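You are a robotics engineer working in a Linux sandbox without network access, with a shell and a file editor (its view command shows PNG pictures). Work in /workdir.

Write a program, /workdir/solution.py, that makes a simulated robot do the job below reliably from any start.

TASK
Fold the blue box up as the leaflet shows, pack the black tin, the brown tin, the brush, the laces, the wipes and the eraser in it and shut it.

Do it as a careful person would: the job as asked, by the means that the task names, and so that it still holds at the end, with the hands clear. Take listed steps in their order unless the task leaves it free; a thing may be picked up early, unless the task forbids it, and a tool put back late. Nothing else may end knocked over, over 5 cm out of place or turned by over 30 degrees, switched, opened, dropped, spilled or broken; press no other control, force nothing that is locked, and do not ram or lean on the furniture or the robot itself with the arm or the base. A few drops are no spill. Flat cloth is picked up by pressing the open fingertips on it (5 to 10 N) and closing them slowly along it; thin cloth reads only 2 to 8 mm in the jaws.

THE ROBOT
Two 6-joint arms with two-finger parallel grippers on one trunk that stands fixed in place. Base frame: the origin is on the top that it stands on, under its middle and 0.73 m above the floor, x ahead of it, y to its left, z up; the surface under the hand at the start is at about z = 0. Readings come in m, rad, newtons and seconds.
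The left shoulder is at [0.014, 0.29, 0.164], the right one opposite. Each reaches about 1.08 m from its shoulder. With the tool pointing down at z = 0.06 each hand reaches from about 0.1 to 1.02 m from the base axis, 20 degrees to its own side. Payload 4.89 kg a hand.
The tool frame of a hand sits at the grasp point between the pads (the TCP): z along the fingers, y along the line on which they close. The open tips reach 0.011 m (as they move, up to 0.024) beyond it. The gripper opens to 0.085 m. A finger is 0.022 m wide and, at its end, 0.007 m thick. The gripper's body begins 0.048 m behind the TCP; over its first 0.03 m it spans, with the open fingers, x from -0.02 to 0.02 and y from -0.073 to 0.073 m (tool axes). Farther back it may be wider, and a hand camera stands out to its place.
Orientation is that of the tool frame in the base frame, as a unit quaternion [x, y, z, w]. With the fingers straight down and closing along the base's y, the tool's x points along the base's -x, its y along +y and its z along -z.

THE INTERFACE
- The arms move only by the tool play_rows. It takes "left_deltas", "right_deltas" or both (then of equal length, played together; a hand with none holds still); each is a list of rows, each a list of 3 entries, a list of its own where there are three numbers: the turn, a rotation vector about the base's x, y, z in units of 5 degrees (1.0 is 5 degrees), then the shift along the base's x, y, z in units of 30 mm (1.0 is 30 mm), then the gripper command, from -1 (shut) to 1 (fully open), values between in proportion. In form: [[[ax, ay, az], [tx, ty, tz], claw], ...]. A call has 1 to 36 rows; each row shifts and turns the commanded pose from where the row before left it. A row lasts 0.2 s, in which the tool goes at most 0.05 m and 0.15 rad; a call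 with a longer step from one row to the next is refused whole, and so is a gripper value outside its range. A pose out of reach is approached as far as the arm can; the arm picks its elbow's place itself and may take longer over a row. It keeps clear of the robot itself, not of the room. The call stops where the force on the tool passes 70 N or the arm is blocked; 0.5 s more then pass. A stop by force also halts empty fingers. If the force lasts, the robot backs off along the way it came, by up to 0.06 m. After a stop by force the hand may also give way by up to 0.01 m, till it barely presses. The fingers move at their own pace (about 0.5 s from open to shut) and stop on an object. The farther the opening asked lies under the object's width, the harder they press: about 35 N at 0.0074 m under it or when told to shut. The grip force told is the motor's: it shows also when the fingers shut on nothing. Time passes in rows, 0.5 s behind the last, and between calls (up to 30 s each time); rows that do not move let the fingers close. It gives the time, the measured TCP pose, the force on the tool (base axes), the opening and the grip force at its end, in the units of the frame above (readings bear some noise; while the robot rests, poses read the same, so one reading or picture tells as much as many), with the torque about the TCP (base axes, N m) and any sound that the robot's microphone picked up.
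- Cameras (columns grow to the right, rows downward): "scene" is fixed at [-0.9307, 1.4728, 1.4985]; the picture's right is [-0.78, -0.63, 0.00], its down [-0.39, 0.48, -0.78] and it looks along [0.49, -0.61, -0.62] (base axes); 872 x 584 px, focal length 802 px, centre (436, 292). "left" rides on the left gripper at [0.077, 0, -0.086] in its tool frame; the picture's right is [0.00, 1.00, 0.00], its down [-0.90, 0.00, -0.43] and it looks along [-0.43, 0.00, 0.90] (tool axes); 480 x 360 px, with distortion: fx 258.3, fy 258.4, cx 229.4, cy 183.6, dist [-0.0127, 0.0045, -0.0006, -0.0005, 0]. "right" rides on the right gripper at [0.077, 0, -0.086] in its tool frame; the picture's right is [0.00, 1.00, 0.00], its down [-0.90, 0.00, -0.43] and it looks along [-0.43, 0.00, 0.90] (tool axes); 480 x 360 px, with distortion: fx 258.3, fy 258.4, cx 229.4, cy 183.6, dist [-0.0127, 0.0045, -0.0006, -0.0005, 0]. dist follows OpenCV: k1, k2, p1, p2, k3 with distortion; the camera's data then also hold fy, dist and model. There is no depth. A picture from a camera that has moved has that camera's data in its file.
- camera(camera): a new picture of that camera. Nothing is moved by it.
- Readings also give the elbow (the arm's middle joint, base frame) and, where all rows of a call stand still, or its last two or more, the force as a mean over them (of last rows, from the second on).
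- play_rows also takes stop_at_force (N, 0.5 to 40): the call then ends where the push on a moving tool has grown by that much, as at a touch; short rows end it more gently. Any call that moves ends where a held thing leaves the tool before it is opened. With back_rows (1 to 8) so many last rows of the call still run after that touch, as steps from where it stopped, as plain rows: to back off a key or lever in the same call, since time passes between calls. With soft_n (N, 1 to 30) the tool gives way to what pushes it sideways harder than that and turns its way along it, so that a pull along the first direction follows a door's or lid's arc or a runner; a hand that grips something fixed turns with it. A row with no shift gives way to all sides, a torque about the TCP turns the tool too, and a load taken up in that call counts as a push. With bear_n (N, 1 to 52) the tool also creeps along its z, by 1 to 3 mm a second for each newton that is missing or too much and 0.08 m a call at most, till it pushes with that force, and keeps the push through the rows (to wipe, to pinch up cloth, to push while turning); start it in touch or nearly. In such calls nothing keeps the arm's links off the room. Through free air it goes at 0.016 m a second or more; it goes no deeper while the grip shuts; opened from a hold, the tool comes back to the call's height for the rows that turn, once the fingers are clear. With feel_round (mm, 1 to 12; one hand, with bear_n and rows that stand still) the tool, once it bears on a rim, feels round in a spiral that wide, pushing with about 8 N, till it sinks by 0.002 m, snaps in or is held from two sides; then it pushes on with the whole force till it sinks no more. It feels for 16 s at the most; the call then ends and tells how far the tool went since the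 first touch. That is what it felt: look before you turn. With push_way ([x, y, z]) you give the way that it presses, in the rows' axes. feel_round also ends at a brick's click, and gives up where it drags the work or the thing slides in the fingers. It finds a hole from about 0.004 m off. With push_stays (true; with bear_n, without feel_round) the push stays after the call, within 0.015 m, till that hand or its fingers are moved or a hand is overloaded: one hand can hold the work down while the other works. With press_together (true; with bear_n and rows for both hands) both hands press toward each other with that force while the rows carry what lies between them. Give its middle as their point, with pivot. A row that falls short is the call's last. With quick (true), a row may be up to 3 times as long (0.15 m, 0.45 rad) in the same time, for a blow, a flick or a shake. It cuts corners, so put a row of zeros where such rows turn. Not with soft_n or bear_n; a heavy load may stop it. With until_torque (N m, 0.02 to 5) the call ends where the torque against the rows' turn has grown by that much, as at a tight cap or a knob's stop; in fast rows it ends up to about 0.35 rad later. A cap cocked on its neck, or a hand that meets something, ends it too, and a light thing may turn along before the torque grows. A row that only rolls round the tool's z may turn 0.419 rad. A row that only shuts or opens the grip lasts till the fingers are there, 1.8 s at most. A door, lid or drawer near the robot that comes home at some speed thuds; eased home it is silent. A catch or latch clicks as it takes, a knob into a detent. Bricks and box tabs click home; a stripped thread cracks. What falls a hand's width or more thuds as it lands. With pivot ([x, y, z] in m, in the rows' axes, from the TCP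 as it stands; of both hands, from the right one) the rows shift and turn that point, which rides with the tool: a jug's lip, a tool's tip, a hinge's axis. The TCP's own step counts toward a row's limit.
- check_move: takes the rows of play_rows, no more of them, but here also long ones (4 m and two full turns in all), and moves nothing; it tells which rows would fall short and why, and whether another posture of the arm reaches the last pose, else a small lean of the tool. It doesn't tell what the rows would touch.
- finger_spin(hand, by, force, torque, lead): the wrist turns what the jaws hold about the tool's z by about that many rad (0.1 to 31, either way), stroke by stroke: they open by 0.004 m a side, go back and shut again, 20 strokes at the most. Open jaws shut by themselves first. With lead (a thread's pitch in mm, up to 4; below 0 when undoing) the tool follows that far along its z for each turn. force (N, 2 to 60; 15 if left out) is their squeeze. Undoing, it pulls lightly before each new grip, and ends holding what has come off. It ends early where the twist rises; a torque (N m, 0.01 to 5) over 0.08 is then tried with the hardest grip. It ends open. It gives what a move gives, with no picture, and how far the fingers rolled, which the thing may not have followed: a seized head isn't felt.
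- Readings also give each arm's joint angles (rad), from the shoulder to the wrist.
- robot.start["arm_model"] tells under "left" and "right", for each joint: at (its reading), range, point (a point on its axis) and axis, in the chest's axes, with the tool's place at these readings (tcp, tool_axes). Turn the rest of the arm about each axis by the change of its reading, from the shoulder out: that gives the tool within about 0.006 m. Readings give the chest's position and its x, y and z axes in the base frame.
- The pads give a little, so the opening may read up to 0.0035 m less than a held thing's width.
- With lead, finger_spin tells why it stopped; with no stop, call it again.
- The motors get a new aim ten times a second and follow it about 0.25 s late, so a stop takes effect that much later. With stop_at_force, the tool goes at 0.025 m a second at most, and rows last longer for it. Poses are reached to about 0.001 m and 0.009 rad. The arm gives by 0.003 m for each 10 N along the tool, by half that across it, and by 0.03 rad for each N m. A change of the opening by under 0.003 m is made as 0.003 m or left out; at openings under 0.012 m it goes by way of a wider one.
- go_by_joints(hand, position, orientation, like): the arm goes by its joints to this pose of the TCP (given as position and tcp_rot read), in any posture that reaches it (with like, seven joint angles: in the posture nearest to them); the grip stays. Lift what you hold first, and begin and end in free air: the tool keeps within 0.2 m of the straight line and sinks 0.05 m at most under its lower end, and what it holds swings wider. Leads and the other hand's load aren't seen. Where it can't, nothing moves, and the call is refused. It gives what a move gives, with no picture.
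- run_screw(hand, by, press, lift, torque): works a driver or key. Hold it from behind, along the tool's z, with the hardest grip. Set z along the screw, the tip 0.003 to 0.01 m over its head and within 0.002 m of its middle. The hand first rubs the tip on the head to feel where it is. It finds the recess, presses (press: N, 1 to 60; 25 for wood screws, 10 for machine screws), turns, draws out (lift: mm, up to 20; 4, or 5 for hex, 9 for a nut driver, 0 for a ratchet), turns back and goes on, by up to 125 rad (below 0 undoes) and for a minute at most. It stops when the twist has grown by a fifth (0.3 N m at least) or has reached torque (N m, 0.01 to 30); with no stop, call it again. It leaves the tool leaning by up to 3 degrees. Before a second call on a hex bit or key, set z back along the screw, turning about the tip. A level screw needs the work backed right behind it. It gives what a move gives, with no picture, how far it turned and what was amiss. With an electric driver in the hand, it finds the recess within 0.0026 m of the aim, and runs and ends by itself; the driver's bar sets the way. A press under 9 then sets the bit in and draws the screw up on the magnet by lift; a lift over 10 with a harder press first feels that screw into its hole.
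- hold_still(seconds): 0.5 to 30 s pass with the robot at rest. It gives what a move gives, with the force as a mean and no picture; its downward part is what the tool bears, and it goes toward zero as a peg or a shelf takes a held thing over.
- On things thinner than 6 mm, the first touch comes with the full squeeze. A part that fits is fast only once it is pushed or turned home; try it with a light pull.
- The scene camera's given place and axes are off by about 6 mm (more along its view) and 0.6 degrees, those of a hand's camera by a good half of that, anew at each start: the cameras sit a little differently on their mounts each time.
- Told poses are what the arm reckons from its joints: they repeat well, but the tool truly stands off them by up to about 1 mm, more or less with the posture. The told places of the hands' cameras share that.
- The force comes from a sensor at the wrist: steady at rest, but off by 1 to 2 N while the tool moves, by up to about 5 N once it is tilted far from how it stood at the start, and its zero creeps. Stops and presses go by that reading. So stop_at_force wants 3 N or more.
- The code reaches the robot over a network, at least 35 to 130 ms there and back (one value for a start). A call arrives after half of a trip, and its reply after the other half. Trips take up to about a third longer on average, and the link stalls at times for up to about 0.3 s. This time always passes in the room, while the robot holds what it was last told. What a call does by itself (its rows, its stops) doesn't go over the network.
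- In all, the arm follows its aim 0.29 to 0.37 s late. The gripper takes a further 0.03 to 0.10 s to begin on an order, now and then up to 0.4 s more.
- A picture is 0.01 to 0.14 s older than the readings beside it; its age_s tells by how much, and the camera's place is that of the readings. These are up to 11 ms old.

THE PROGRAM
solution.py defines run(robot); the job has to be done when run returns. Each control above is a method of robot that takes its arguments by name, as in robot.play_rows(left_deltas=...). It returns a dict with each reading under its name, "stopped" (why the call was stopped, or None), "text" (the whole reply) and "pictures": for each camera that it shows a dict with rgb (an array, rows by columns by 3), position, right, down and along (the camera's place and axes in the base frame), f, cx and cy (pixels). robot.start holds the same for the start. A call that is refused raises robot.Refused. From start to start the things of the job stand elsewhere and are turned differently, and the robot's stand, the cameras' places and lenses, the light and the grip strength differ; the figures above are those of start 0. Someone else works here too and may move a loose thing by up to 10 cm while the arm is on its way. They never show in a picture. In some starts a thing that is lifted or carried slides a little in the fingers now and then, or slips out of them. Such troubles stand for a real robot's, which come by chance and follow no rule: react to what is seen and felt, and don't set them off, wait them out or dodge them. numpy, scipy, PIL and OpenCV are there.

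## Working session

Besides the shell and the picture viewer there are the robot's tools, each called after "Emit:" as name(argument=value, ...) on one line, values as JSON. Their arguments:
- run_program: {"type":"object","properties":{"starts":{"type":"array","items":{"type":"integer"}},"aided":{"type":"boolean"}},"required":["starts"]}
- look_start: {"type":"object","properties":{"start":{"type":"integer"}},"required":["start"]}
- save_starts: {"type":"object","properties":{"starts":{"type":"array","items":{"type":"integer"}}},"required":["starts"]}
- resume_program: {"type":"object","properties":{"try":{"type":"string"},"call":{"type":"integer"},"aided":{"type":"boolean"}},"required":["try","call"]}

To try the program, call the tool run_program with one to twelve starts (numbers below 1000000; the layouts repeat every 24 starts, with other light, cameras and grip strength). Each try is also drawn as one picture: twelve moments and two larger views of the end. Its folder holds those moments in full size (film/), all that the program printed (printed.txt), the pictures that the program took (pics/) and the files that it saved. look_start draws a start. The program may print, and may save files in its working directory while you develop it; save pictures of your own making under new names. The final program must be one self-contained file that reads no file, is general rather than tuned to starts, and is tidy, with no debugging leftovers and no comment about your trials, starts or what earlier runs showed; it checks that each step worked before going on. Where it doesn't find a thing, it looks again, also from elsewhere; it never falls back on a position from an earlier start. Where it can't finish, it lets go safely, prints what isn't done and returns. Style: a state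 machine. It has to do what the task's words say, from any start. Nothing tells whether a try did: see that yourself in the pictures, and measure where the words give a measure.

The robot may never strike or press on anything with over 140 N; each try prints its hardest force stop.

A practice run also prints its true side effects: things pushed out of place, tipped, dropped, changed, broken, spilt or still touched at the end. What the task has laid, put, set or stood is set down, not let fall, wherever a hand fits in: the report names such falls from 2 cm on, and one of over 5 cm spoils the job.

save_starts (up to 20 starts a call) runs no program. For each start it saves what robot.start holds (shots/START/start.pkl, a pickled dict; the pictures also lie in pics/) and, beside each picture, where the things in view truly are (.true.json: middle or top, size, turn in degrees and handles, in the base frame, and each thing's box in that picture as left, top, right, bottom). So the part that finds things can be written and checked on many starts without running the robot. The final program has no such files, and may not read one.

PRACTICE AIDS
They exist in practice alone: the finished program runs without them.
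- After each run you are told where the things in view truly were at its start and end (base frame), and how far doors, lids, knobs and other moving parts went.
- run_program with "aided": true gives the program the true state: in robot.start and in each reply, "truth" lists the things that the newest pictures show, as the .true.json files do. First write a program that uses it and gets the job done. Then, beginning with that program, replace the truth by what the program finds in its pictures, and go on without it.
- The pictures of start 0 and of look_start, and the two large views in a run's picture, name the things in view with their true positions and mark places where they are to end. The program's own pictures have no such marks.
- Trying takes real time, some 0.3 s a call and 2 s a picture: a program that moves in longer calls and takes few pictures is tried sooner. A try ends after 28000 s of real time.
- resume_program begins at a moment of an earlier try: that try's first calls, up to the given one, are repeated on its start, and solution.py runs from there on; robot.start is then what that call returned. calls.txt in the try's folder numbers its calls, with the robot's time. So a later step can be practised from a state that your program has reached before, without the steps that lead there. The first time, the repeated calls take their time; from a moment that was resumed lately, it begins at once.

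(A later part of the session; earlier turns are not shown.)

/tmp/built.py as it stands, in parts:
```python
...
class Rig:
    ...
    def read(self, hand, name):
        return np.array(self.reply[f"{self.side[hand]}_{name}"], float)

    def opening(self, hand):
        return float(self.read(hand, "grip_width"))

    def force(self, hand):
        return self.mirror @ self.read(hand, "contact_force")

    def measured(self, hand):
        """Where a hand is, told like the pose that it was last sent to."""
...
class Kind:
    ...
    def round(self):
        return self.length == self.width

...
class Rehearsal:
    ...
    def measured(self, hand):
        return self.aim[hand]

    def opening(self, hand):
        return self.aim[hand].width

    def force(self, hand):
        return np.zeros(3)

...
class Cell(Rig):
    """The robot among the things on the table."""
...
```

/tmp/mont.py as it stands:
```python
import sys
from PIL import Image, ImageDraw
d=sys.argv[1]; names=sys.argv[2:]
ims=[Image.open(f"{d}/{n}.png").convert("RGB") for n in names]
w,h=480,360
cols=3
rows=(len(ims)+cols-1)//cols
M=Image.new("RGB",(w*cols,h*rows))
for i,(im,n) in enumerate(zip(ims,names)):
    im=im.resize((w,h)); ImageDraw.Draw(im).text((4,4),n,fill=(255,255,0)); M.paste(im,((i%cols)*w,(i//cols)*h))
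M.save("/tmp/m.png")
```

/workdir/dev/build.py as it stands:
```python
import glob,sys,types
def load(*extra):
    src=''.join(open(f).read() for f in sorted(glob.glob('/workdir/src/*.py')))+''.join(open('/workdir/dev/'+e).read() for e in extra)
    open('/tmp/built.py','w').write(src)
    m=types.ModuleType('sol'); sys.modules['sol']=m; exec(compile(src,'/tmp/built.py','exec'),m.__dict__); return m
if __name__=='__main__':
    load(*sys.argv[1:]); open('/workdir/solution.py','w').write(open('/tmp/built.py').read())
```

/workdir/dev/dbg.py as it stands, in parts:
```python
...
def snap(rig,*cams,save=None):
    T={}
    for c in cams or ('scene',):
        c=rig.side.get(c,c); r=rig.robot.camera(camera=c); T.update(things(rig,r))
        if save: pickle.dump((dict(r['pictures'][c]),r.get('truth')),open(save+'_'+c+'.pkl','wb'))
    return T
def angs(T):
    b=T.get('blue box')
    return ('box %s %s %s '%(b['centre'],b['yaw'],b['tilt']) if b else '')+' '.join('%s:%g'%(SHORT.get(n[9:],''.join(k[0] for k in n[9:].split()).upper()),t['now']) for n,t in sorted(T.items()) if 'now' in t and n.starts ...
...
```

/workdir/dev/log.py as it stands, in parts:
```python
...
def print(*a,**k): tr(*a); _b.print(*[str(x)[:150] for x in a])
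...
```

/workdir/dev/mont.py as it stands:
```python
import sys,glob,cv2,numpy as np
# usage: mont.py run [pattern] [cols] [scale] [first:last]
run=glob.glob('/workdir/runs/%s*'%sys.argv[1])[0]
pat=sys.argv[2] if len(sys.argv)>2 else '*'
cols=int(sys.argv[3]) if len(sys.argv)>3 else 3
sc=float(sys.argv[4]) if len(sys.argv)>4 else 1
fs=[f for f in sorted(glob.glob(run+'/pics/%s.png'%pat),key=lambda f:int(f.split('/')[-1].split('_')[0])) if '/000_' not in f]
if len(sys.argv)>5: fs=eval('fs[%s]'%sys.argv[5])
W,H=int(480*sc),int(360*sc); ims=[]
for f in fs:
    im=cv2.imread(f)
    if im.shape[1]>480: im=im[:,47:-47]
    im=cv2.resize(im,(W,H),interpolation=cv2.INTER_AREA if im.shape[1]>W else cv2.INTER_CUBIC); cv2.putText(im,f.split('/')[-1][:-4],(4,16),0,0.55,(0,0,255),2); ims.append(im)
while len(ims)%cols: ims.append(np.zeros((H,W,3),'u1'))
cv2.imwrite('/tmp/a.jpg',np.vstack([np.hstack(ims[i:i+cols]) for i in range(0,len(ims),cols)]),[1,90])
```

```bash
cd /workdir && cat src/b_things.py src/c_room.py
```

```text
# ---------------------------------------------------------------------------------------------
# The things. The box's frame lies in the middle of its floor, with y toward the lid.

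CARD = 0.003
FLOOR_X, FLOOR_Y = 0.1065, 0.0865


@dataclass(frozen=True)
class Panel:
    """A panel of the flat blank: it turns up about a hinge line, from which it lies toward out."""
    parent: str
    hinge: tuple
    out: float
    outline: tuple


def blank():
    def both(half):
        return tuple(half) + tuple((-x, y) for x, y in half[::-1])

    panels = {
        "floor": Panel("", (0, 0), 0, both([(0.1065, -0.0865), (0.1065, 0.0865)])),
        "front wall": Panel("floor", (0, -0.0865), -90, both([(0.1065, -0.1395), (0.1065, -0.0865)])),
        "wall top": Panel("front wall", (0, -0.1395), -90, both([(0.1032, -0.148), (0.1032, -0.138)])),
        "inner wall": Panel("wall top", (0, -0.1465), -90, both([
            (0.043, -0.1972), (0.045, -0.2002), (0.074, -0.2002), (0.076, -0.1972), (0.101, -0.1972),
            (0.1032, -0.1465)])),
        "back wall": Panel("floor", (0, 0.0865), 90, both([(0.1065, 0.0865), (0.1065, 0.14)])),
        "lid": Panel("back wall", (0, 0.14), 90, both([(0.1016, 0.14), (0.1016, 0.303)])),
        "flap": Panel("lid", (0, 0.303), 90, both([(0.0973, 0.303), (0.0858, 0.348)])),
    }
    side = [(0.1065, -0.0835), (0.1595, -0.0835), (0.1595, 0.0835), (0.1065, 0.0835)]
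    ear = [(0.11, 0.0835), (0.1576, 0.0835), (0.1576, 0.124), (0.1473, 0.1429), (0.11, 0.1429)]
    wing = [(0.1016, 0.1456), (0.1186, 0.1531), (0.1328, 0.1682), (0.143, 0.186), (0.1466, 0.201),
            (0.1466, 0.2793), (0.1016, 0.2968)]
    for name, sx, out in (("far", 1, 0), ("near", -1, 180)):
        panels[f"{name} side"] = Panel("floor", (sx * 0.1065, 0), out, tuple((sx * x, y) for x, y in side))
        panels[f"{name} wing"] = Panel("lid", (sx * 0.1016, 0.235), out, tuple((sx * x, y) for x, y in wing))
        for end, sy in (("front", -1), ("back", 1)):
            panels[f"{name} {end} ear"] = Panel(f"{name} side", (sx * 0.134, sy * 0.0835), sy * 90,
                                                tuple((sx * x, sy * y) for x, y in ear))
    return panels


PANELS = blank()


@dataclass(frozen=True)
class Carton:
    """The box: where its floor lies, and how far each panel is turned up (degrees)."""
    place: Place
    angles: dict = field(default_factory=dict)

    def angle(self, name):
        return self.angles.get(name, 0.0)

    def bent(self, angles, part=1.0):
        """The box, with some panels turned to new angles, or a part of the way there."""
        turned = {name: (1 - part) * self.angle(name) + part * angle for name, angle in angles.items()}
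        return Carton(self.place, {**self.angles, **turned})

    def moved(self, place):
        return Carton(place, self.angles)

    @cached_property
    def frames(self):
        """For each panel the rotation and the shift that take its flat coordinates into the room."""
        frames = {"floor": (turn(self.place.yaw), self.place.at(0, 0))}
        for name, panel in PANELS.items():
            if panel.parent:
                axes, origin = frames[panel.parent]
                bend = rotation(heading(panel.out - 90) * self.angle(name))
                hinge = np.array([*panel.hinge, CARD / 2])
                frames[name] = axes @ bend, origin + axes @ (hinge - bend @ hinge)
        return frames

    def corners(self, name, z=CARD / 2):
        axes, origin = self.frames[name]
        return np.array([(*xy, z) for xy in PANELS[name].outline]) @ axes.T + origin

    def rim(self):
        """Points along the edges of all panels."""
        points = []
        for name in PANELS:
            corners = self.corners(name)
            for a, b in zip(corners, np.roll(corners, 1, axis=0)):
                points.append(np.linspace(a, b, math.ceil(np.linalg.norm(b - a) / 0.02), endpoint=False))
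        return np.concatenate(points)

    def distance(self, points):
        """How far points are from the nearest panel that does not lie flat."""
        gaps = [np.full(len(points), 1.0)]
        for name, (axes, origin) in self.frames.items():
            if axes[2, 2] < 0.999 or abs(origin[2]) > 0.002:
                low, high = np.min(PANELS[name].outline, axis=0), np.max(PANELS[name].outline, axis=0)
                gaps.append(block_distance((points - origin) @ axes, (*low, 0.0), (*high, CARD)))
        return np.min(gaps, axis=0)


@dataclass(frozen=True)
class Kind:
    """A thing to pack: its size as it lies, its colour, its place in the box, whether it is taken by its ends,
    and the least and the most of its top that has the colour."""
    length: float
    width: float
    height: float
    colour: str
    slot: Place
    by_ends: bool = False
    shares: tuple = (0.75, 1.0)

    @property
    def round(self):
        return self.length == self.width

    def likeness(self, share):
        """How well a share of the item's colour suits it, from 0 to 1."""
        least, most = self.shares
        return np.interp(share, (0.0, least, most, most + 0.4), (0.0, 1.0, 1.0, 0.0))

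    def ways_to_lie(self):
        side = replace(self, width=self.height, height=self.width)
        if self.colour == "wood":
            side = replace(side, colour="bristles", shares=(0.35, 0.55))
        return [self] if self.round else [self, side]

    @cached_property
    def marks(self):
        """Points round the item (a tin: on its label's ring) in its own frame, and the outward normals there."""
        if self.round:
            normals = np.array([heading(a) for a in range(0, 360, 6)])
            return normals * 0.022, normals
        points, normals = [], []
        for side in range(4):
            out, along = (self.width, self.length) if side % 2 else (self.length, self.width)
            for t in np.linspace(0.003 - along / 2, along / 2 - 0.003, round(along / 0.003)):
                points.append(turn(90 * side) @ (out / 2, t, 0.0))
                normals.append(heading(90 * side))
        return np.array(points), np.array(normals)

    def rim(self, place):
        """Points round the item, where it lies at a place."""
        points, normals = self.marks
        return place.at(0.0, 0.0, 0.01) + (normals * self.width / 2 if self.round else points) @ turn(place.yaw).T


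KINDS = {
    "black tin": Kind(0.052, 0.052, 0.021, "metal", Place(-0.064, 0.028, 0.0)),
    "brown tin": Kind(0.052, 0.052, 0.021, "metal", Place(0.04, -0.039, 90.0)),
    "brush": Kind(0.092, 0.032, 0.023, "wood", Place(-0.04, -0.034, 0.0)),
    "laces": Kind(0.075, 0.030, 0.018, "red", Place(0.037, 0.036, 90.0)),
    "wipes": Kind(0.066, 0.044, 0.020, "green", Place(-0.008, 0.038, 90.0), by_ends=True),
    "eraser": Kind(0.052, 0.030, 0.018, "white", Place(0.075, 0.024, 90.0), by_ends=True),
}


def block_distance(points, low, high):
    beyond = np.maximum(np.array(low) - points, points - np.array(high))
    return np.linalg.norm(np.maximum(beyond, 0), axis=1) + np.minimum(beyond.max(axis=1), 0)


def post_distance(points, x, y, radius, top):
    beyond = np.stack([np.hypot(points[:, 0] - x, points[:, 1] - y) - radius, points[:, 2] - top], axis=1)
    return np.linalg.norm(np.maximum(beyond, 0), axis=1) + np.minimum(beyond.max(axis=1), 0)


def item_distance(points, kind, place):
    if kind.round:
        return post_distance(points, place.x, place.y, kind.width / 2, kind.height)
    half = np.array([kind.length / 2, kind.width / 2, kind.height])
    return block_distance(place.local(points), -half, half)


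# ---------------------------------------------------------------------------------------------
# Room to move. Hands and arms are covered with balls (rows of x, y, z, radius).

ARM_BASE = np.array([0.06, -0.42, 0.164])
FOOT, WIDE_FOOT = 0.075, 0.11
TABLE_BACK, TABLE_SIDE = -0.025, -0.48
CAMERA, CAMERA_BALL = np.array([0.077, 0.0, -0.086]), 0.023
LEAFLET_HALF, LEAFLET_DEPTH, LEAFLET_TOP, LEAFLET_LEAN = 0.21, 0.193, 0.265, 30.0
RESTS = {"A": [Pose((0.27, 0.31, 0.24), -90.0), Pose((0.36, 0.44, 0.33), -45.0)],
         "B": [Pose((0.28, -0.29, 0.2), 90.0), Pose((0.36, -0.44, 0.33), 45.0)]}


def other(hand):
    return "B" if hand == "A" else "A"


def hand_balls(pose):
    """The balls of a hand; the first four are its fingertips."""
    half = pose.width / 2
    balls = [(x, s * (half + 0.005), 0.005, 0.005) for x in (-0.007, 0.007) for s in (-1, 1)]
    for s in (-1, 1):
        balls += [(x, s * (half + 0.0065), h, 0.007) for x in (-0.005, 0.005) for h in (0.014, 0.028)]
        balls += [(0, s * (0.9 * half + 0.016), 0.054, 0.016), (0, s * (0.25 * half + 0.042), 0.088, 0.021),
                  (0.08, s * 0.018, 0.122, CAMERA_BALL)]
    balls += [(-0.04, 0, 0.12, 0.02), (0, 0, 0.11, 0.04), (0, 0, 0.16, 0.044), (0, 0, 0.21, 0.048)]
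    balls = np.array(balls)
    local = balls[:, :3] * (1, 1, -1) + (0, 0, pose.lever[2])
    return np.c_[pose.tcp + local @ pose.axes.T, balls[:, 3]]


def arm_swing(wrist):
    """The first joint's angle for a wrist point, told from arm B's base."""
    return math.degrees(math.atan2(wrist[1], wrist[0]) - math.asin(0.134 / max(math.hypot(*wrist[:2]), 0.135)))


def unwound(hand, pose):
    """The same pose, with the yaw that keeps the last joint nearest the middle of its range."""
    side = -1.0 if hand == "A" else 1.0
    swing = side * arm_swing((pose.tcp - 0.242 * pose.axes[:, 2]) * (1, side, 1) - ARM_BASE)
    return pose.but(yaw=swing + wrap(pose.yaw - swing))


def arm_balls(hand, pose):
    """The balls of an arm (the first eight are its upper arm), and how well it reaches the pose (m)."""
    flip = np.array([1.0, -1.0 if hand == "A" else 1.0, 1.0])
    axes = pose.axes * flip[:, None] * flip
    wrist = pose.tcp * flip - 0.242 * axes[:, 2] - ARM_BASE
    radius = math.hypot(wrist[0], wrist[1])
    swing = arm_swing(wrist)
    ahead, across = heading(swing), heading(swing + 90)
    link = (axes[:, 2] @ ahead) * UP - axes[2, 2] * ahead
    knuckle = wrist - 0.0997 * link / np.linalg.norm(link)
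    out, high = knuckle @ ahead, knuckle[2]
    span = math.hypot(out, high)
    raised = math.atan2(out, high) - math.acos(min(1.0, (0.425 ** 2 + span ** 2 - 0.392 ** 2) / (0.85 * span)))
    elbow = 0.425 * (math.sin(raised) * ahead + math.cos(raised) * UP)
    parts = np.linspace(0, 1, 8)[:, None]
    points = np.concatenate([0.131 * across + parts * (elbow + 0.007 * across),
                             (elbow + 0.007 * across) * (1 - parts) + (knuckle - 0.127 * across) * parts,
                             [knuckle - 0.06 * across, knuckle, (knuckle + wrist) / 2, wrist]])
    radii = [0.06] + [0.052] * 6 + [0.06, 0.058] + [0.043] * 6 + [0.05] * 5
    roll = abs(pose.yaw * flip[1] - swing)
    reach = min(span - 0.15, 0.79 - span, radius - 0.19, ARM_BASE[0] + points[7, 0] + 0.26, (178 - roll) / 400,
                (86 - swing) / 400)
    return np.c_[(ARM_BASE + points) * flip, radii], reach


def body_balls(fingers, arm):
    """The balls that the other arm has to keep off: those of a hand and its arm, and a wide one at the shoulder."""
    return np.concatenate([fingers, arm, [(*arm[0, :3], 0.085)]])


def own_gap(balls, shoulder):
    """How far a hand's and its wrist's balls stay off the room that the robot keeps free round their arm's base."""
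    base = ARM_BASE * (1, -np.sign(shoulder[1]), 1)
    spare = 0.085 + 1.32 * balls[:, 3]
    return min((np.linalg.norm(balls[:, :3] - shoulder, axis=1) - spare + 0.02 * (balls[:, 3] == CAMERA_BALL)).min(),
               (post_distance(balls[:, :3], base[0], base[1], 0.0, base[2]) - spare).min())


@lru_cache(maxsize=8)
def resting_balls(hand, pose):
    return body_balls(hand_balls(pose), arm_balls(hand, pose)[0])


def ball_gap(a, b):
    return float((np.linalg.norm(a[:, None, :3] - b[None, :, :3], axis=2) - a[:, None, 3] - b[None, :, 3]).min())


def robot_distance(points, foot=FOOT):
    """How far points are from the camera mast and from the arms' bases, whose radius is foot."""
    return np.min([post_distance(points, 0, 0, 0.05, 0.045), post_distance(points, 0, 0, 0.018, 2.0),
                   block_distance(points, (-0.13, -0.027, 0.09), (0.07, 0.027, 0.112)),
                   post_distance(points, ARM_BASE[0], ARM_BASE[1], foot, 0.23),
                   post_distance(points, ARM_BASE[0], -ARM_BASE[1], foot, 0.23)], axis=0)


@dataclass(frozen=True)
class Room:
    """What stands on the table, and what has been learnt about it.

    The leaflet's frame lies on its foot line, with x pointing behind it. items holds the items' places, kinds
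    the way that each lies, and fallen those that have left the fingers. load is the grasp in which one is
    carried, barred holds hands and poses that they could not reach, and retry counts the failures of the task in hand.
    """
    leaflet: Place = None
    carton: Carton = None
    items: dict = field(default_factory=dict)
    kinds: dict = field(default_factory=KINDS.copy)
    fallen: frozenset = frozenset()
    load: "Grasp" = None
    barred: tuple = ()
    retry: int = 0

    def varied(self, choices):
        """Choices in their order, or, where that has failed twice, in another one."""
        order = np.random.default_rng(self.retry).permutation(len(choices))
        return choices if self.retry < 2 else [choices[index] for index in order]

    def but(self, **changes):
        return replace(self, **changes)

    def bare(self):
        return Room(self.leaflet, barred=self.barred)

    def without(self, *names):
        return self.but(items={name: place for name, place in self.items.items() if name not in names})

    def having(self, items):
        return self.but(items={**self.items, **items})

    def bars(self, hand, pose):
        return any(pose.apart(barred) < 0.04 for owner, barred in self.barred if owner == hand)

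    def encloses(self, place):
        """Whether a place lies on the box's floor."""
        x, y, _ = np.abs(self.carton.place.local(place.at(0, 0))) if self.carton else np.ones(3)
        return x < FLOOR_X and y < FLOOR_Y

    def distance(self, points):
        """How far points are from the leaflet, the items and the box."""
        gaps = [np.full(len(points), 1.0)]
        if self.leaflet:
            u, v, z = self.leaflet.local(points).T
            face = arc(1.0, LEAFLET_LEAN)[1] * z - arc(1.0, LEAFLET_LEAN)[0] * u
            beside = np.abs(v) - LEAFLET_HALF
            front = np.max([face, -u, z - LEAFLET_TOP, u - LEAFLET_DEPTH], axis=0)
            gaps.append(np.where((front > 0) & (beside > 0), np.hypot(front, beside), np.maximum(front, beside)))
        gaps += [item_distance(points, self.kinds[name], place) for name, place in self.items.items()]
        if self.carton:
            gaps.append(self.carton.distance(points))
        return np.min(gaps, axis=0)

    def level(self, kind, place):
        """The height of what an item would lie on at a place."""
        under = [self.kinds[name].height for name, lying in self.items.items()
                 if item_distance(kind.rim(place), self.kinds[name], lying).min() < -0.002]
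        return CARD * self.encloses(place) + max(under, default=0.0)

    def gap(self, beside=None, **poses):
        """The least clearance or reach to spare (m) of hands at poses.

        A hand that is not given stands at the pose beside, or else at its farthest rest. A barred pose
        is a last resort.
        """
        gaps, bodies = [], []
        for hand in "AB":
            if hand not in poses:
                bodies.append(resting_balls(hand, beside or RESTS[hand][-1]))
                continue
            pose = poses[hand]
            fingers = hand_balls(pose)
            arm, reach = arm_balls(hand, pose)
            load = [self.load.balls(pose)] if self.load and hand == "B" else []
            balls, upper = np.concatenate([fingers, arm[3:], *load]), fingers[fingers[:, 3] > 0.01]
            near = np.minimum(robot_distance(balls[:, :3]), self.distance(balls[:, :3])) - balls[:, 3]
            gaps += [reach, near.min(), (upper[:, 2] - upper[:, 3]).min(), ball_gap(fingers, arm[:8]),
                     own_gap(np.concatenate([fingers, arm[16:]]), arm[0, :3]),
                     max(pose.point[0] - TABLE_BACK, pose.point[2] * 10), 0.001 if self.bars(hand, pose) else 1.0]
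            bodies.append(body_balls(fingers, arm))
        return float(min(ball_gap(*bodies) - 0.008, *gaps))

    def least_gap(self, moments, floor=-1.0, beside=None):
        """The least gap over moments (each a dict of poses); it gives up below floor."""
        least = 1.0
        for poses in moments:
            least = min(least, self.gap(beside, **poses))
            if least < floor:
                break
        return least

    def carton_gap(self, carton):
        """Clearance of the box. Card that lies flat passes under the robot's feet; raised card keeps well off them."""
        rim = carton.rim()
        raised = rim[rim[:, 2] > 0.012]
        return float(np.r_[self.but(carton=None).distance(rim), robot_distance(raised, WIDE_FOOT)].min())


def best_of(choices, gap_of, enough):
    """The first choice with enough clearance, or else the one with the most; gives (choice, gap)."""
    best, most = None, -1.0
    for choice in choices:
        gap = gap_of(choice, most)
        if gap > most:
            best, most = choice, gap
        if most >= enough:
            break
    return best, most


def routes(hand, start, goal):
    """Ways from one pose to another: up, across (straight or through open room) and down."""
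    low = max(start.point[2], goal.point[2])
    for z in [low] + [z for z in (0.1, 0.15, 0.22, 0.3, 0.36) if z > low + 0.01]:
        a, b = start.at_height(z), goal.at_height(z)
        yield [a, b, goal]
        yield [a, b.but(yaw=a.yaw, lean=a.lean), b, goal]
        yield [a, a.but(yaw=b.yaw, lean=b.lean), b, goal]
        for x, y in ((0.22, 0.12), (0.27, 0.24), (0.33, 0.33)):
            via = a.but(point=(x, y if hand == "A" else -y, z), lean=(0.0, 0.0, 0.0))
            yield [a, via, via.but(yaw=b.yaw), b, goal]


def sighting(hand, target, yaw, height, tilt=10.0, width=0.0):
    """A pose that holds the hand's camera at a height, with a target in the middle of its free view."""
    pose = Pose((0, 0, 0), yaw, heading(yaw) * tilt, width)
    eye = np.array([target[0], target[1], height]) - heading(yaw) * height * math.tan(math.radians(11 - tilt))
    return unwound(hand, pose.but(point=eye - pose.axes @ (CAMERA - pose.lever)))


def sight_gap(hand, pose, target):
    """How far the line from a hand's camera to a target stays off the robot."""
    line = np.linspace(pose.tcp + pose.axes @ CAMERA, (target[0], target[1], 0.02), 16)
    return min(robot_distance(line).min(), ball_gap(np.c_[line, np.full(16, 0.017)], arm_balls(hand, pose)[0][:16]))
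```

```bash
cd /workdir && cat > dev/peek.py <<'EOF'

def run(robot):
    c=Cell(robot); print(robot.start['text'][:900])
    for h in 'AB':
        m=c.measured(h); print(h,np.round(m.point,4),round(m.yaw,1),np.round(m.lean,1),c.opening(h),c.force(h),c.read(h,'joint angles'))
    print(angs(snap(c,'scene','A','B')))
EOF
python dev/build.py dbg.py peek.py
```

```text
(no output)
```

Emit:
resume_program(try="079_start102", call=710, aided=true)

```text
start 102: the program ran to its end; ended at 1396 s after 3 calls; force stops 1, the hardest at 78 N; side effects: kit box roll is still touched; picture: runs/080_start102/film.png
truly, at the start (base frame, m): blue box middle [0.156, 0.175, 0.002], turned -1.0 degrees; black tin middle [0.035, -0.136, 0.011], turned -90.0 degrees; blue box inside top [0.156, 0.177, 0.003], turned -1.0 degrees; brown tin middle [0.24, -0.32, 0.011], turned -28.0 degrees; brush middle [0.126, -0.299, 0.012], turned -20.0 degrees; wipes middle [0.175, -0.162, 0.01], turned -161.0 degrees; eraser middle [0.269, -0.21, 0.009], turned 75.0 degrees; leaflet middle [0.434, 0.273, 0.133], turned -85.0 degrees; leaflet middle [0.644, -0.88, 0.133], turned -90.0 degrees; blue box right back ear middle [0.291, 0.284, 0.002], turned to 0.0 degrees (shut 90.0, open 0.0)
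truly, at the end (base frame, m): blue box middle [0.141, -0.222, 0.002], turned 72.0 degrees; black tin middle [0.081, -0.265, 0.014], turned -22.0 degrees; blue box inside top [0.14, -0.222, 0.003], turned 72.0 degrees; brown tin middle [0.192, -0.198, 0.014], turned 134.0 degrees; brush middle [0.155, -0.268, 0.015], turned -110.0 degrees; laces middle [0.12, -0.174, 0.012], turned 159.0 degrees; wipes middle [0.098, -0.213, 0.013], turned -18.0 degrees; eraser middle [0.138, -0.14, 0.012], turned 161.0 degrees; blue box wall top middle [0.221, -0.248, 0.054], turned to 93.7 degrees (shut 90.0, open 0.0); blue box front wall middle [0.224, -0.249, 0.028], turned to 89.5 degrees (shut 90.0, open 0.0); blue box inner wall middle [0.217, -0.247, 0.028], turned to 85.5 degrees (shut 90.0, open 0.0); blue box right side middle [0.173, -0.121, 0.028], turned to 89.9 degrees (shut 90.0, open 0.0); blue box left side middle [0.109, -0.323, 0.028], turned to 91.4 degrees (shut 90.0, open 0.0); blue box right back ear middle [0.085, -0.124, 0.028], turned to 89.0 degrees (shut 90.0, open 0.0); blue box back wall middle [0.038, -0.19, 0.017], turned to 35.0 degrees (shut 90.0, open 0.0); blue box left back ear middle [0.039, -0.27, 0.027], turned to 89.8 degrees (shut 90.0, open 0.0)
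truly, parts that move: blue box right back ear turns from 90 (shut) to 0 (open) degrees: 0 at the start, 0 to 150.5 on the way, 89 at the end; blue box inner wall turns from 90 (shut) to 0 (open) degrees: -0 at the start, -0 to 127.2 on the way, 85.5 at the end; blue box wall top turns from 90 (shut) to 0 (open) degrees: -0 at the start, -2.5 to 95 on the way, 93.7 at the end; blue box front wall turns from 90 (shut) to 0 (open) degrees: -0 at the start, -0.1 to 90.6 on the way, 89.5 at the end; blue box left side turns from 90 (shut) to 0 (open) degrees: 0 at the start, 0 to 135.8 on the way, 91.4 at the end; blue box left front ear turns from 90 (shut) to 0 (open) degrees: -0 at the start, -2.6 to 147.7 on the way, 89.6 at the end; blue box back wall turns from 90 (shut) to 0 (open) degrees: -0 at the start, -1.6 to 90.5 on the way, 35 at the end; blue box left back ear turns from 90 (shut) to 0 (open) degrees: 0 at the start, -2.6 to 152 on the way, 89.8 at the end
t: 1395.5
left_position: [0.2215, -0.0607, 0.2019]
left_tcp_rot: [-0.001, 0.977, -0.211, 0.0]
left_contact_force: [0.2, 0.1, -0.1]
left_ft_torque: [-0.07, 0.1, 0.03]
left_grip_width: 0.0
left_grip_force: 27.8
left_joint angles: [0.84, -0.101, 0.0, 2.197, 2.423, 1.292, 0.887]
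left_elbow: [0.0261, 0.4471, 0.5869]
right_position: [0.2341, -0.22, 0.0809]
right_tcp_rot: [-0.676, 0.682, 0.27, 0.068]
right_contact_force: [-1.9, -1.0, 6.8]
right_ft_torque: [0.16, -0.27, -0.21]
right_grip_width: 0.0
right_grip_force: 28.0
right_joint angles: [-0.197, -0.501, 0.0, 2.644, 1.744, 1.161, -1.843]
right_elbow: [-0.1392, -0.3731, 0.5369]
right joints allow a turn about the tool's z of: [1.047, -1.222]
chest position: [0.0001, -0.0001, 0.1642]
chest axes: [[1.0, 0.0001, 0.0], [-0.0001, 1.0, 0.0], [0.0, 0.0, 1.0]]
stops so far: 1, the hardest at 78 N
stopped in row 4 (right hand): the force on the tool pa
A [ 0.2215 -0.0706  0.1801] 0.1 [-0.  24.4  0. ] 0.0 [ 0.2  0.1 -0.1] [ 0.84  -0.101  0.     2.197  2.423  1.292  0.887]
B [ 0.2276 -0.209   0.0607] 89.5 [ 16.5 -27.8   0. ] 0.0 [-1.9 -1.   6.8] [-0.197 -0.501  0.     2.644  1.744  1.161 -1.843]
box [0.141, -0.222, 0.002] 72.0 0 BW:35 FW:89.5 IW:85.5 LBE:89.8 LS:91.4 LID:10 FLAP:57.3 RBE:89 RW:93.5 RS:89.9 WT:93.7
```

Emit:
resume_program(try="079_start102", call=707, aided=true)

```text
start 102: the program ran to its end; ended at 1389 s after 3 calls; force stops 0; side effects: kit box lid is still touched; picture: runs/081_start102/film.png
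truly, at the start (base frame, m): blue box middle [0.156, 0.175, 0.002], turned -1.0 degrees; black tin middle [0.035, -0.136, 0.011], turned -90.0 degrees; blue box inside top [0.156, 0.177, 0.003], turned -1.0 degrees; brown tin middle [0.24, -0.32, 0.011], turned -28.0 degrees; brush middle [0.126, -0.299, 0.012], turned -20.0 degrees; wipes middle [0.175, -0.162, 0.01], turned -161.0 degrees; eraser middle [0.269, -0.21, 0.009], turned 75.0 degrees; leaflet middle [0.434, 0.273, 0.133], turned -85.0 degrees; leaflet middle [0.644, -0.88, 0.133], turned -90.0 degrees; blue box right back ear middle [0.291, 0.284, 0.002], turned to 0.0 degrees (shut 90.0, open 0.0)
truly, at the end (base frame, m): blue box middle [0.218, -0.091, 0.002], turned 0.0 degrees; black tin middle [0.153, -0.064, 0.014], turned -90.0 degrees; blue box inside top [0.218, -0.09, 0.003], turned 0.0 degrees; brown tin middle [0.259, -0.133, 0.014], turned 62.0 degrees; brush middle [0.18, -0.124, 0.015], turned -180.0 degrees; laces middle [0.257, -0.058, 0.012], turned 88.0 degrees; wipes middle [0.213, -0.05, 0.013], turned -90.0 degrees; eraser middle [0.295, -0.064, 0.012], turned 90.0 degrees; blue box wall top middle [0.218, -0.175, 0.055], turned to 90.6 degrees (shut 90.0, open 0.0); blue box lid flap middle [0.218, -0.106, 0.198], turned to 57.7 degrees (shut 90.0, open 0.0); blue box inner wall middle [0.218, -0.171, 0.028], turned to 88.7 degrees (shut 90.0, open 0.0); blue box front wall middle [0.218, -0.178, 0.028], turned to 89.5 degrees (shut 90.0, open 0.0); blue box lid middle [0.218, -0.045, 0.126], turned to 28.6 degrees (shut 90.0, open 0.0); blue box right side middle [0.325, -0.091, 0.028], turned to 89.9 degrees (shut 90.0, open 0.0); blue box right lid wing middle [0.319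, -0.064, 0.119], turned to 93.6 degrees (shut 90.0, open 0.0); blue box left lid wing middle [0.117, -0.065, 0.119], turned to 93.9 degrees (shut 90.0, open 0.0)
truly, parts that move: blue box right back ear turns from 90 (shut) to 0 (open) degrees: 0 at the start, 0 to 150.5 on the way, 90 at the end; blue box inner wall turns from 90 (shut) to 0 (open) degrees: -0 at the start, -0 to 127.2 on the way, 88.7 at the end; blue box wall top turns from 90 (shut) to 0 (open) degrees: -0 at the start, -2.5 to 95 on the way, 90.6 at the end; blue box front wall turns from 90 (shut) to 0 (open) degrees: -0 at the start, -0.1 to 90.6 on the way, 89.5 at the end; blue box left side turns from 90 (shut) to 0 (open) degrees: 0 at the start, 0 to 135.8 on the way, 89.5 at the end; blue box left front ear turns from 90 (shut) to 0 (open) degrees: -0 at the start, -2.6 to 147.7 on the way, 89.6 at the end; blue box back wall turns from 90 (shut) to 0 (open) degrees: -0 at the start, -1.6 to 90.5 on the way, 90.5 at the end; blue box left back ear turns from 90 (shut) to 0 (open) degrees: 0 at the start, -2.6 to 152 on the way, 90.3 at the end
t: 1389.0
left_position: [0.2213, -0.0607, 0.2022]
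left_tcp_rot: [-0.001, 0.977, -0.211, 0.0]
left_contact_force: [0.2, 1.1, 1.1]
left_mean force: [0.0, 0.96, 1.13]
left_ft_torque: [-0.1, 0.1, 0.02]
left_grip_width: 0.0
left_grip_force: 28.0
left_joint angles: [0.84, -0.101, 0.0, 2.197, 2.421, 1.292, 0.887]
left_elbow: [0.0259, 0.4479, 0.5869]
right_position: [0.26, -0.1745, 0.0593]
right_tcp_rot: [-0.001, 1.0, 0.002, -0.001]
right_contact_force: [-0.5, -0.8, 0.2]
right_mean force: [-0.65, -1.21, 0.17]
right_ft_torque: [0.1, -0.1, 0.0]
right_grip_width: 0.0299
right_grip_force: 0.0
right_joint angles: [0.447, -0.213, 0.0, 2.573, 2.36, 1.567, 0.445]
right_elbow: [-0.0241, -0.4532, 0.579]
right joints allow a turn about the tool's z of: [2.618, -3.491]
chest position: [0.0, -0.0001, 0.1642]
chest axes: [[1.0, 0.0, 0.0], [0.0, 1.0, 0.0], [0.0, 0.0, 1.0]]
A [ 0.2213 -0.0706  0.1804] 0.1 [-0.  24.4  0. ] 0.0 [0.2 1.1 1.1] [ 0.84  -0.101  0.     2.197  2.421  1.292  0.887]
B [ 0.26   -0.1744  0.0357] 0.1 [ 0.1 -0.2  0. ] 0.0299 [-0.5 -0.8  0.2] [ 0.447 -0.213  0.     2.573  2.36   1.567  0.445]
box [0.218, -0.091, 0.002] 0.0 0 BW:90.5 FW:89.5 IW:88.7 LW:93.9 LS:89.5 LID:28.6 FLAP:57.7 RW:93.6 RS:89.9 WT:90.6
```

Emit:
resume_program(try="079_start102", call=708, aided=true)

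```text
start 102: the program ran to its end; ended at 1393 s after 3 calls; force stops 0; side effects: kit box front is still touched; kit box inner is still touched; kit box left side is still touched; picture: runs/082_start102/film.png
truly, at the start (base frame, m): blue box middle [0.156, 0.175, 0.002], turned -1.0 degrees; black tin middle [0.035, -0.136, 0.011], turned -90.0 degrees; blue box inside top [0.156, 0.177, 0.003], turned -1.0 degrees; brown tin middle [0.24, -0.32, 0.011], turned -28.0 degrees; brush middle [0.126, -0.299, 0.012], turned -20.0 degrees; wipes middle [0.175, -0.162, 0.01], turned -161.0 degrees; eraser middle [0.269, -0.21, 0.009], turned 75.0 degrees; leaflet middle [0.434, 0.273, 0.133], turned -85.0 degrees; leaflet middle [0.644, -0.88, 0.133], turned -90.0 degrees; blue box right back ear middle [0.291, 0.284, 0.002], turned to 0.0 degrees (shut 90.0, open 0.0)
truly, at the end (base frame, m): blue box middle [0.142, -0.232, 0.022], turned 71.0 degrees; black tin middle [0.081, -0.27, 0.023], turned -25.0 degrees; blue box inside top [0.14, -0.231, 0.024], turned 71.0 degrees; brown tin middle [0.192, -0.206, 0.043], turned 132.0 degrees; brush middle [0.152, -0.275, 0.036], turned -111.0 degrees; laces middle [0.121, -0.182, 0.031], turned 158.0 degrees; wipes middle [0.098, -0.22, 0.027], turned -21.0 degrees; eraser middle [0.14, -0.148, 0.035], turned 160.0 degrees; blue box wall top middle [0.211, -0.26, 0.088], turned to 76.6 degrees (shut 90.0, open 0.0); blue box inner wall middle [0.212, -0.259, 0.062], turned to 102.6 degrees (shut 90.0, open 0.0); blue box front wall middle [0.218, -0.261, 0.061], turned to 89.7 degrees (shut 90.0, open 0.0); blue box right side middle [0.172, -0.132, 0.057], turned to 89.9 degrees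 (shut 90.0, open 0.0); blue box left side middle [0.103, -0.332, 0.041], turned to 91.5 degrees (shut 90.0, open 0.0); blue box right back ear middle [0.084, -0.132, 0.042], turned to 89.0 degrees (shut 90.0, open 0.0); blue box back wall middle [0.039, -0.196, 0.022], turned to 37.1 degrees (shut 90.0, open 0.0); blue box left back ear middle [0.035, -0.277, 0.03], turned to 89.9 degrees (shut 90.0, open 0.0)
truly, parts that move: blue box right back ear turns from 90 (shut) to 0 (open) degrees: 0 at the start, 0 to 89 on the way, 89 at the end; blue box wall top turns from 90 (shut) to 0 (open) degrees: 90.6 at the start, 76.6 to 90.6 on the way, 76.6 at the end; blue box lid flap turns from 90 (shut) to 0 (open) degrees: 57.7 at the start, 57.7 to 57.7 on the way, 57.7 at the end; blue box inner wall turns from 90 (shut) to 0 (open) degrees: 88.7 at the start, 88.7 to 102.6 on the way, 102.6 at the end; blue box front wall turns from 90 (shut) to 0 (open) degrees: 89.5 at the start, 89.5 to 89.7 on the way, 89.7 at the end; blue box lid turns from 90 (shut) to 0 (open) degrees: 28.6 at the start, 11.1 to 28.6 on the way, 11.1 at the end; blue box right side turns from 90 (shut) to 0 (open) degrees: 89.9 at the start, 89.9 to 89.9 on the way, 89.9 at the end; blue box right lid wing turns from 90 (shut) to 0 (open) degrees: 93.6 at the start, 93.5 to 93.6 on the way, 93.5 at the end
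t: 1392.6
left_position: [0.2213, -0.0609, 0.2019]
left_tcp_rot: [-0.001, 0.977, -0.211, 0.0]
left_contact_force: [-0.1, 0.4, 0.1]
left_ft_torque: [-0.12, 0.05, 0.05]
left_grip_width: 0.0
left_grip_force: 27.8
left_joint angles: [0.84, -0.101, 0.0, 2.197, 2.423, 1.292, 0.888]
left_elbow: [0.0261, 0.4471, 0.5869]
right_position: [0.2264, -0.2257, 0.1109]
right_tcp_rot: [-0.69, 0.719, 0.08, 0.009]
right_contact_force: [9.5, 18.6, 4.7]
right_ft_torque: [0.36, -0.19, -1.2]
right_grip_width: 0.0163
right_grip_force: 36.2
right_joint angles: [0.147, -0.628, 0.0, 2.592, 1.885, 1.429, -1.389]
right_elbow: [-0.1882, -0.4501, 0.5079]
right joints allow a turn about the tool's z of: [4.363, -1.571]
the right upper arm leant on something, up to 6 N
chest position: [0.0, -0.0001, 0.1642]
chest axes: [[1.0, 0.0, 0.0], [0.0, 1.0, 0.0], [0.0, 0.0, 1.0]]
A [ 0.2213 -0.0708  0.1801] 0.1 [-0.  24.4  0. ] 0.0 [-0.1  0.4  0.1] [ 0.84  -0.101  0.     2.197  2.423  1.292  0.888]
B [ 0.2241 -0.2226  0.0871] 87.6 [ 5.6 -7.3  0. ] 0.0163 [ 9.5 18.6  4.7] [ 0.147 -0.628  0.     2.592  1.885  1.429 -1.389]
box [0.142, -0.232, 0.022] 71.0 10 BW:37.1 FW:89.7 IW:102.6 LBE:89.9 LS:91.5 LID:11.1 RBE:89 RW:93.5 RS:89.9 WT:76.6
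```

```bash
cd /workdir && python /tmp/mont.py runs/079_start102/pics 854_left 859_right 865_left 870_right 875_right 876_left 908_left 913_right 928_right 929_left 1082_right 1083_left; sed -n '800,1045p' runs/079_start102/calls.txt | grep -v check_move | awk '{printf "%s:%s:%s ", $1,$2,substr($4,1,1)}'
```

```text
800:1604.5:h 802:1607.1:p 804:1610.7:p 805:1610.8:c 807:1614.2:p 809:1617.0:p 810:1617.2:c 812:1623.3:p 814:1628.1:p 815:1628.2:c 816:1628.3:c 817:1630.3:p 818:1632.7:p 819:1634.3:p 820:1635.9:p 821:1639.8:p 822:1641.8:p 823:1645.6:p 824:1648.1:p 825:1649.5:p 826:1651.9:p 827:1653.7:p 828:1658.4:p 829:1662.1:h 830:1664.1:p 831:1665.9:p 832:1667.0:p 833:1670.2:p 834:1674.2:p 835:1676.6:p 836:1678.2:p 837:1680.4:p 838:1683.2:p 839:1685.5:p 840:1686.9:p 841:1688.0:h 842:1690.4:p 844:1693.4:p 846:1698.2:p 847:1698.3:c 849:1702.0:p 851:1704.6:p 852:1704.7:c 854:1712.3:p 856:1716.0:p 857:1716.1:c 859:1719.7:p 861:1722.5:p 862:1722.7:c 864:1728.9:p 866:1733.8:p 867:1733.9:c 868:1734.0:c 869:1736.0:p 870:1738.4:p 871:1740.2:p 872:1741.8:p 873:1745.6:p 874:1747.6:p 875:1751.5:p 876:1753.9:p 877:1755.3:p 878:1757.8:p 879:1759.6:p 880:1764.3:p 881:1767.9:h 882:1770.0:p 883:1772.0:p 884:1773.0:p 885:1776.2:p 886:1780.2:p 887:1782.7:p 888:1784.4:p 889:1788.0:p 890:1790.1:p 891:1791.6:p 892:1792.7:h 893:1794.5:p 894:1797.0:p 896:1799.9:p 898:1804.9:p 899:1805.0:c 901:1808.7:p 903:1811.3:p 904:1811.4:c 906:1817.9:p 908:1821.5:p 909:1821.6:c 911:1825.3:p 913:1828.0:p 914:1828.2:c 916:1834.4:p 918:1839.0:p 919:1839.1:c 920:1839.2:c 921:1841.1:p 922:1843.6:p 923:1845.4:p 924:1847.0:p 925:1850.8:p 926:1852.8:p 927:1856.8:p 928:1859.2:p 929:1860.6:p 930:1863.0:p 931:1865.0:p 932:1869.8:p 933:1873.4:h 934:1875.4:p 935:1877.3:p 936:1878.3:p 937:1881.3:p 938:1885.3:p 939:1887.8:p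 940:1889.4:p 941:1892.0:p 942:1893.8:p 943:1895.9:p 944:1897.5:p 945:1898.6:h 946:1900.8:p 948:1903.8:p 950:1908.6:p 951:1908.7:c 953:1912.4:p 955:1915.0:p 956:1915.1:c 958:1921.8:p 960:1925.4:p 961:1925.5:c 963:1929.2:p 965:1931.7:p 966:1931.8:c 968:1937.2:p 970:1942.0:p 971:1942.1:c 972:1942.2:c 973:1944.2:h 974:1945.9:p 976:1949.7:p 978:1954.0:p 979:1954.2:c 981:1958.0:p 983:1960.6:p 984:1960.7:c 986:1967.3:p 988:1971.1:p 989:1971.2:c 991:1975.1:p 993:1977.6:p 994:1977.8:c 996:1986.6:p 997:1986.7:c 998:1988.2:p 999:1990.6:p 1000:1992.4:p 1001:1995.0:p 1002:1996.7:p 1003:1997.9:p 1005:2004.5:p 1007:2007.9:p 1008:2008.0:c 1010:2011.4:p 1012:2014.2:p 1013:2014.3:c 1015:2020.2:p 1017:2025.0:p 1018:2025.1:c 1019:2025.3:c 1020:2027.2:p 1021:2029.6:p 1022:2031.2:p 1023:2032.8:p 1024:2036.5:p 1025:2038.5:p 1026:2042.1:p 1027:2044.7:p 1028:2046.2:p 1029:2048.6:p 1030:2050.6:p 1031:2055.4:p 1032:2059.0:h 1033:2061.0:p 1034:2062.8:p 1035:2063.9:p 1036:2067.1:p 1037:2071.1:p 1038:2073.6:p 1039:2075.2:p 1040:2078.8:p 1041:2080.8:p 1042:2082.3:p 1043:2083.4:h 1044:2086.1:p 1045:2088.5:p 
```

View /tmp/m.png

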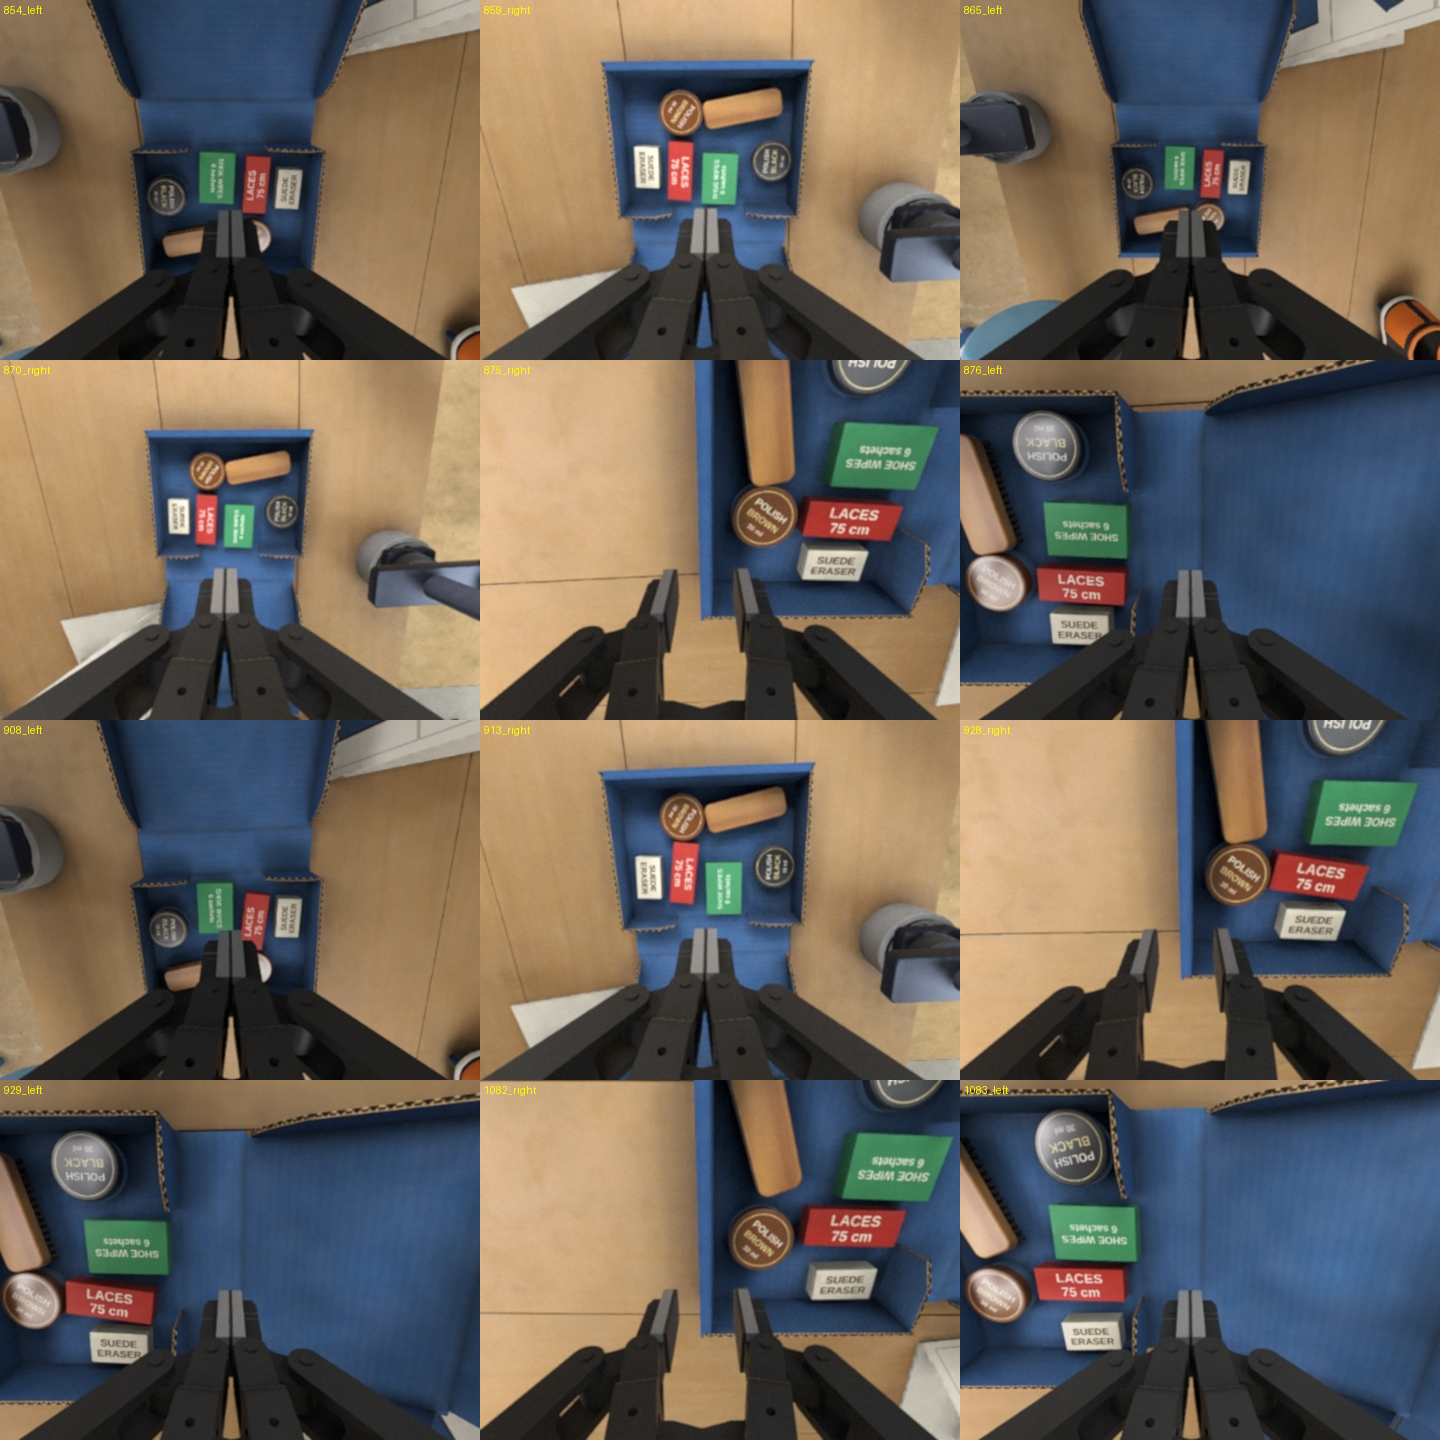

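Emit:
resume_program(try="079_start102", call=776, aided=true)

```text
start 102: the program ran to its end; ended at 1549 s after 3 calls; force stops 1, the hardest at 78 N; side effects: kit box front is still touched; kit box inner is still touched; kit box flap is still touched; picture: runs/083_start102/film.png
truly, at the start (base frame, m): blue box middle [0.156, 0.175, 0.002], turned -1.0 degrees; black tin middle [0.035, -0.136, 0.011], turned -90.0 degrees; blue box inside top [0.156, 0.177, 0.003], turned -1.0 degrees; brown tin middle [0.24, -0.32, 0.011], turned -28.0 degrees; brush middle [0.126, -0.299, 0.012], turned -20.0 degrees; wipes middle [0.175, -0.162, 0.01], turned -161.0 degrees; eraser middle [0.269, -0.21, 0.009], turned 75.0 degrees; leaflet middle [0.434, 0.273, 0.133], turned -85.0 degrees; leaflet middle [0.644, -0.88, 0.133], turned -90.0 degrees; blue box right back ear middle [0.291, 0.284, 0.002], turned to 0.0 degrees (shut 90.0, open 0.0)
truly, at the end (base frame, m): blue box middle [0.254, -0.12, 0.002], turned -3.0 degrees; black tin middle [0.177, -0.095, 0.014], turned -95.0 degrees; blue box inside top [0.254, -0.119, 0.003], turned -3.0 degrees; brown tin middle [0.284, -0.159, 0.014], turned 51.0 degrees; brush middle [0.211, -0.159, 0.015], turned -173.0 degrees; laces middle [0.292, -0.088, 0.012], turned 83.0 degrees; wipes middle [0.243, -0.075, 0.013], turned -96.0 degrees; eraser middle [0.333, -0.095, 0.012], turned 85.0 degrees; blue box lid flap middle [0.255, -0.093, 0.181], turned to 79.5 degrees (shut 90.0, open 0.0); blue box wall top middle [0.249, -0.203, 0.055], turned to 90.4 degrees (shut 90.0, open 0.0); blue box inner wall middle [0.249, -0.2, 0.028], turned to 90.1 degrees (shut 90.0, open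 0.0); blue box front wall middle [0.249, -0.207, 0.028], turned to 89.9 degrees (shut 90.0, open 0.0); blue box lid middle [0.258, -0.035, 0.114], turned to 68.1 degrees (shut 90.0, open 0.0); blue box right side middle [0.36, -0.126, 0.028], turned to 89.5 degrees (shut 90.0, open 0.0); blue box left front ear middle [0.173, -0.199, 0.027], turned to 89.6 degrees (shut 90.0, open 0.0); blue box left lid wing middle [0.157, -0.049, 0.108], turned to 93.0 degrees (shut 90.0, open 0.0)
truly, parts that move: blue box right back ear turns from 90 (shut) to 0 (open) degrees: 0 at the start, 0 to 89.3 on the way, 89.2 at the end; blue box wall top turns from 90 (shut) to 0 (open) degrees: 93.7 at the start, 90.4 to 93.7 on the way, 90.4 at the end; blue box front wall turns from 90 (shut) to 0 (open) degrees: 89.5 at the start, 89.5 to 90.5 on the way, 89.9 at the end; blue box inner wall turns from 90 (shut) to 0 (open) degrees: 85.5 at the start, 85.5 to 90.1 on the way, 90.1 at the end; blue box right side turns from 90 (shut) to 0 (open) degrees: 89.9 at the start, 89.5 to 90.1 on the way, 89.5 at the end; blue box left side turns from 90 (shut) to 0 (open) degrees: 91.4 at the start, 91.3 to 91.4 on the way, 91.3 at the end; blue box back wall turns from 90 (shut) to 0 (open) degrees: 35 at the start, 25.4 to 37.2 on the way, 34.6 at the end; blue box left back ear turns from 90 (shut) to 0 (open) degrees: 89.8 at the start, 88.5 to 90.3 on the way, 90.3 at the end
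t: 1548.4
left_position: [0.2555, -0.0911, 0.2041]
left_tcp_rot: [0.028, 0.978, -0.209, -0.006]
left_contact_force: [0.8, 0.9, 2.4]
left_ft_torque: [-0.12, 0.04, 0.05]
left_grip_width: 0.0
left_grip_force: 28.4
left_joint angles: [0.82, 0.005, 0.0, 2.082, 2.386, 1.271, 0.808]
left_elbow: [0.0561, 0.4141, 0.5889]
right_position: [0.2887, -0.2058, 0.0587]
right_tcp_rot: [0.03, 1.0, -0.003, 0.0]
right_contact_force: [-1.6, -2.2, 1.1]
right_ft_torque: [0.17, -0.25, 0.05]
right_grip_width: 0.0095
right_grip_force: 21.8
right_joint angles: [0.316, -0.218, 0.0, 2.576, 2.356, 1.576, 0.375]
right_elbow: [-0.0292, -0.4421, 0.5789]
left joints allow a turn about the tool's z of: [3.84, -2.094]
chest position: [0.0, -0.0001, 0.1642]
chest axes: [[1.0, 0.0, 0.0], [0.0, 1.0, 0.0], [0.0, 0.0, 1.0]]
stops so far: 1, the hardest at 78 N
A [ 0.2549 -0.1009  0.1823] -3.3 [ 1.4 24.1  0. ] 0.0 [0.8 0.9 2.4] [0.82  0.005 0.    2.082 2.386 1.271 0.808]
B [ 0.2887 -0.2059  0.0347] -3.4 [0.  0.3 0. ] 0.0095 [-1.6 -2.2  1.1] [ 0.316 -0.218  0.     2.576  2.356  1.576  0.375]
box [0.254, -0.12, 0.002] -3.0 0 FW:89.9 IW:90.1 LFE:89.6 LW:93 LID:68.1 FLAP:79.5 RW:93.1 RS:89.5 WT:90.4
```

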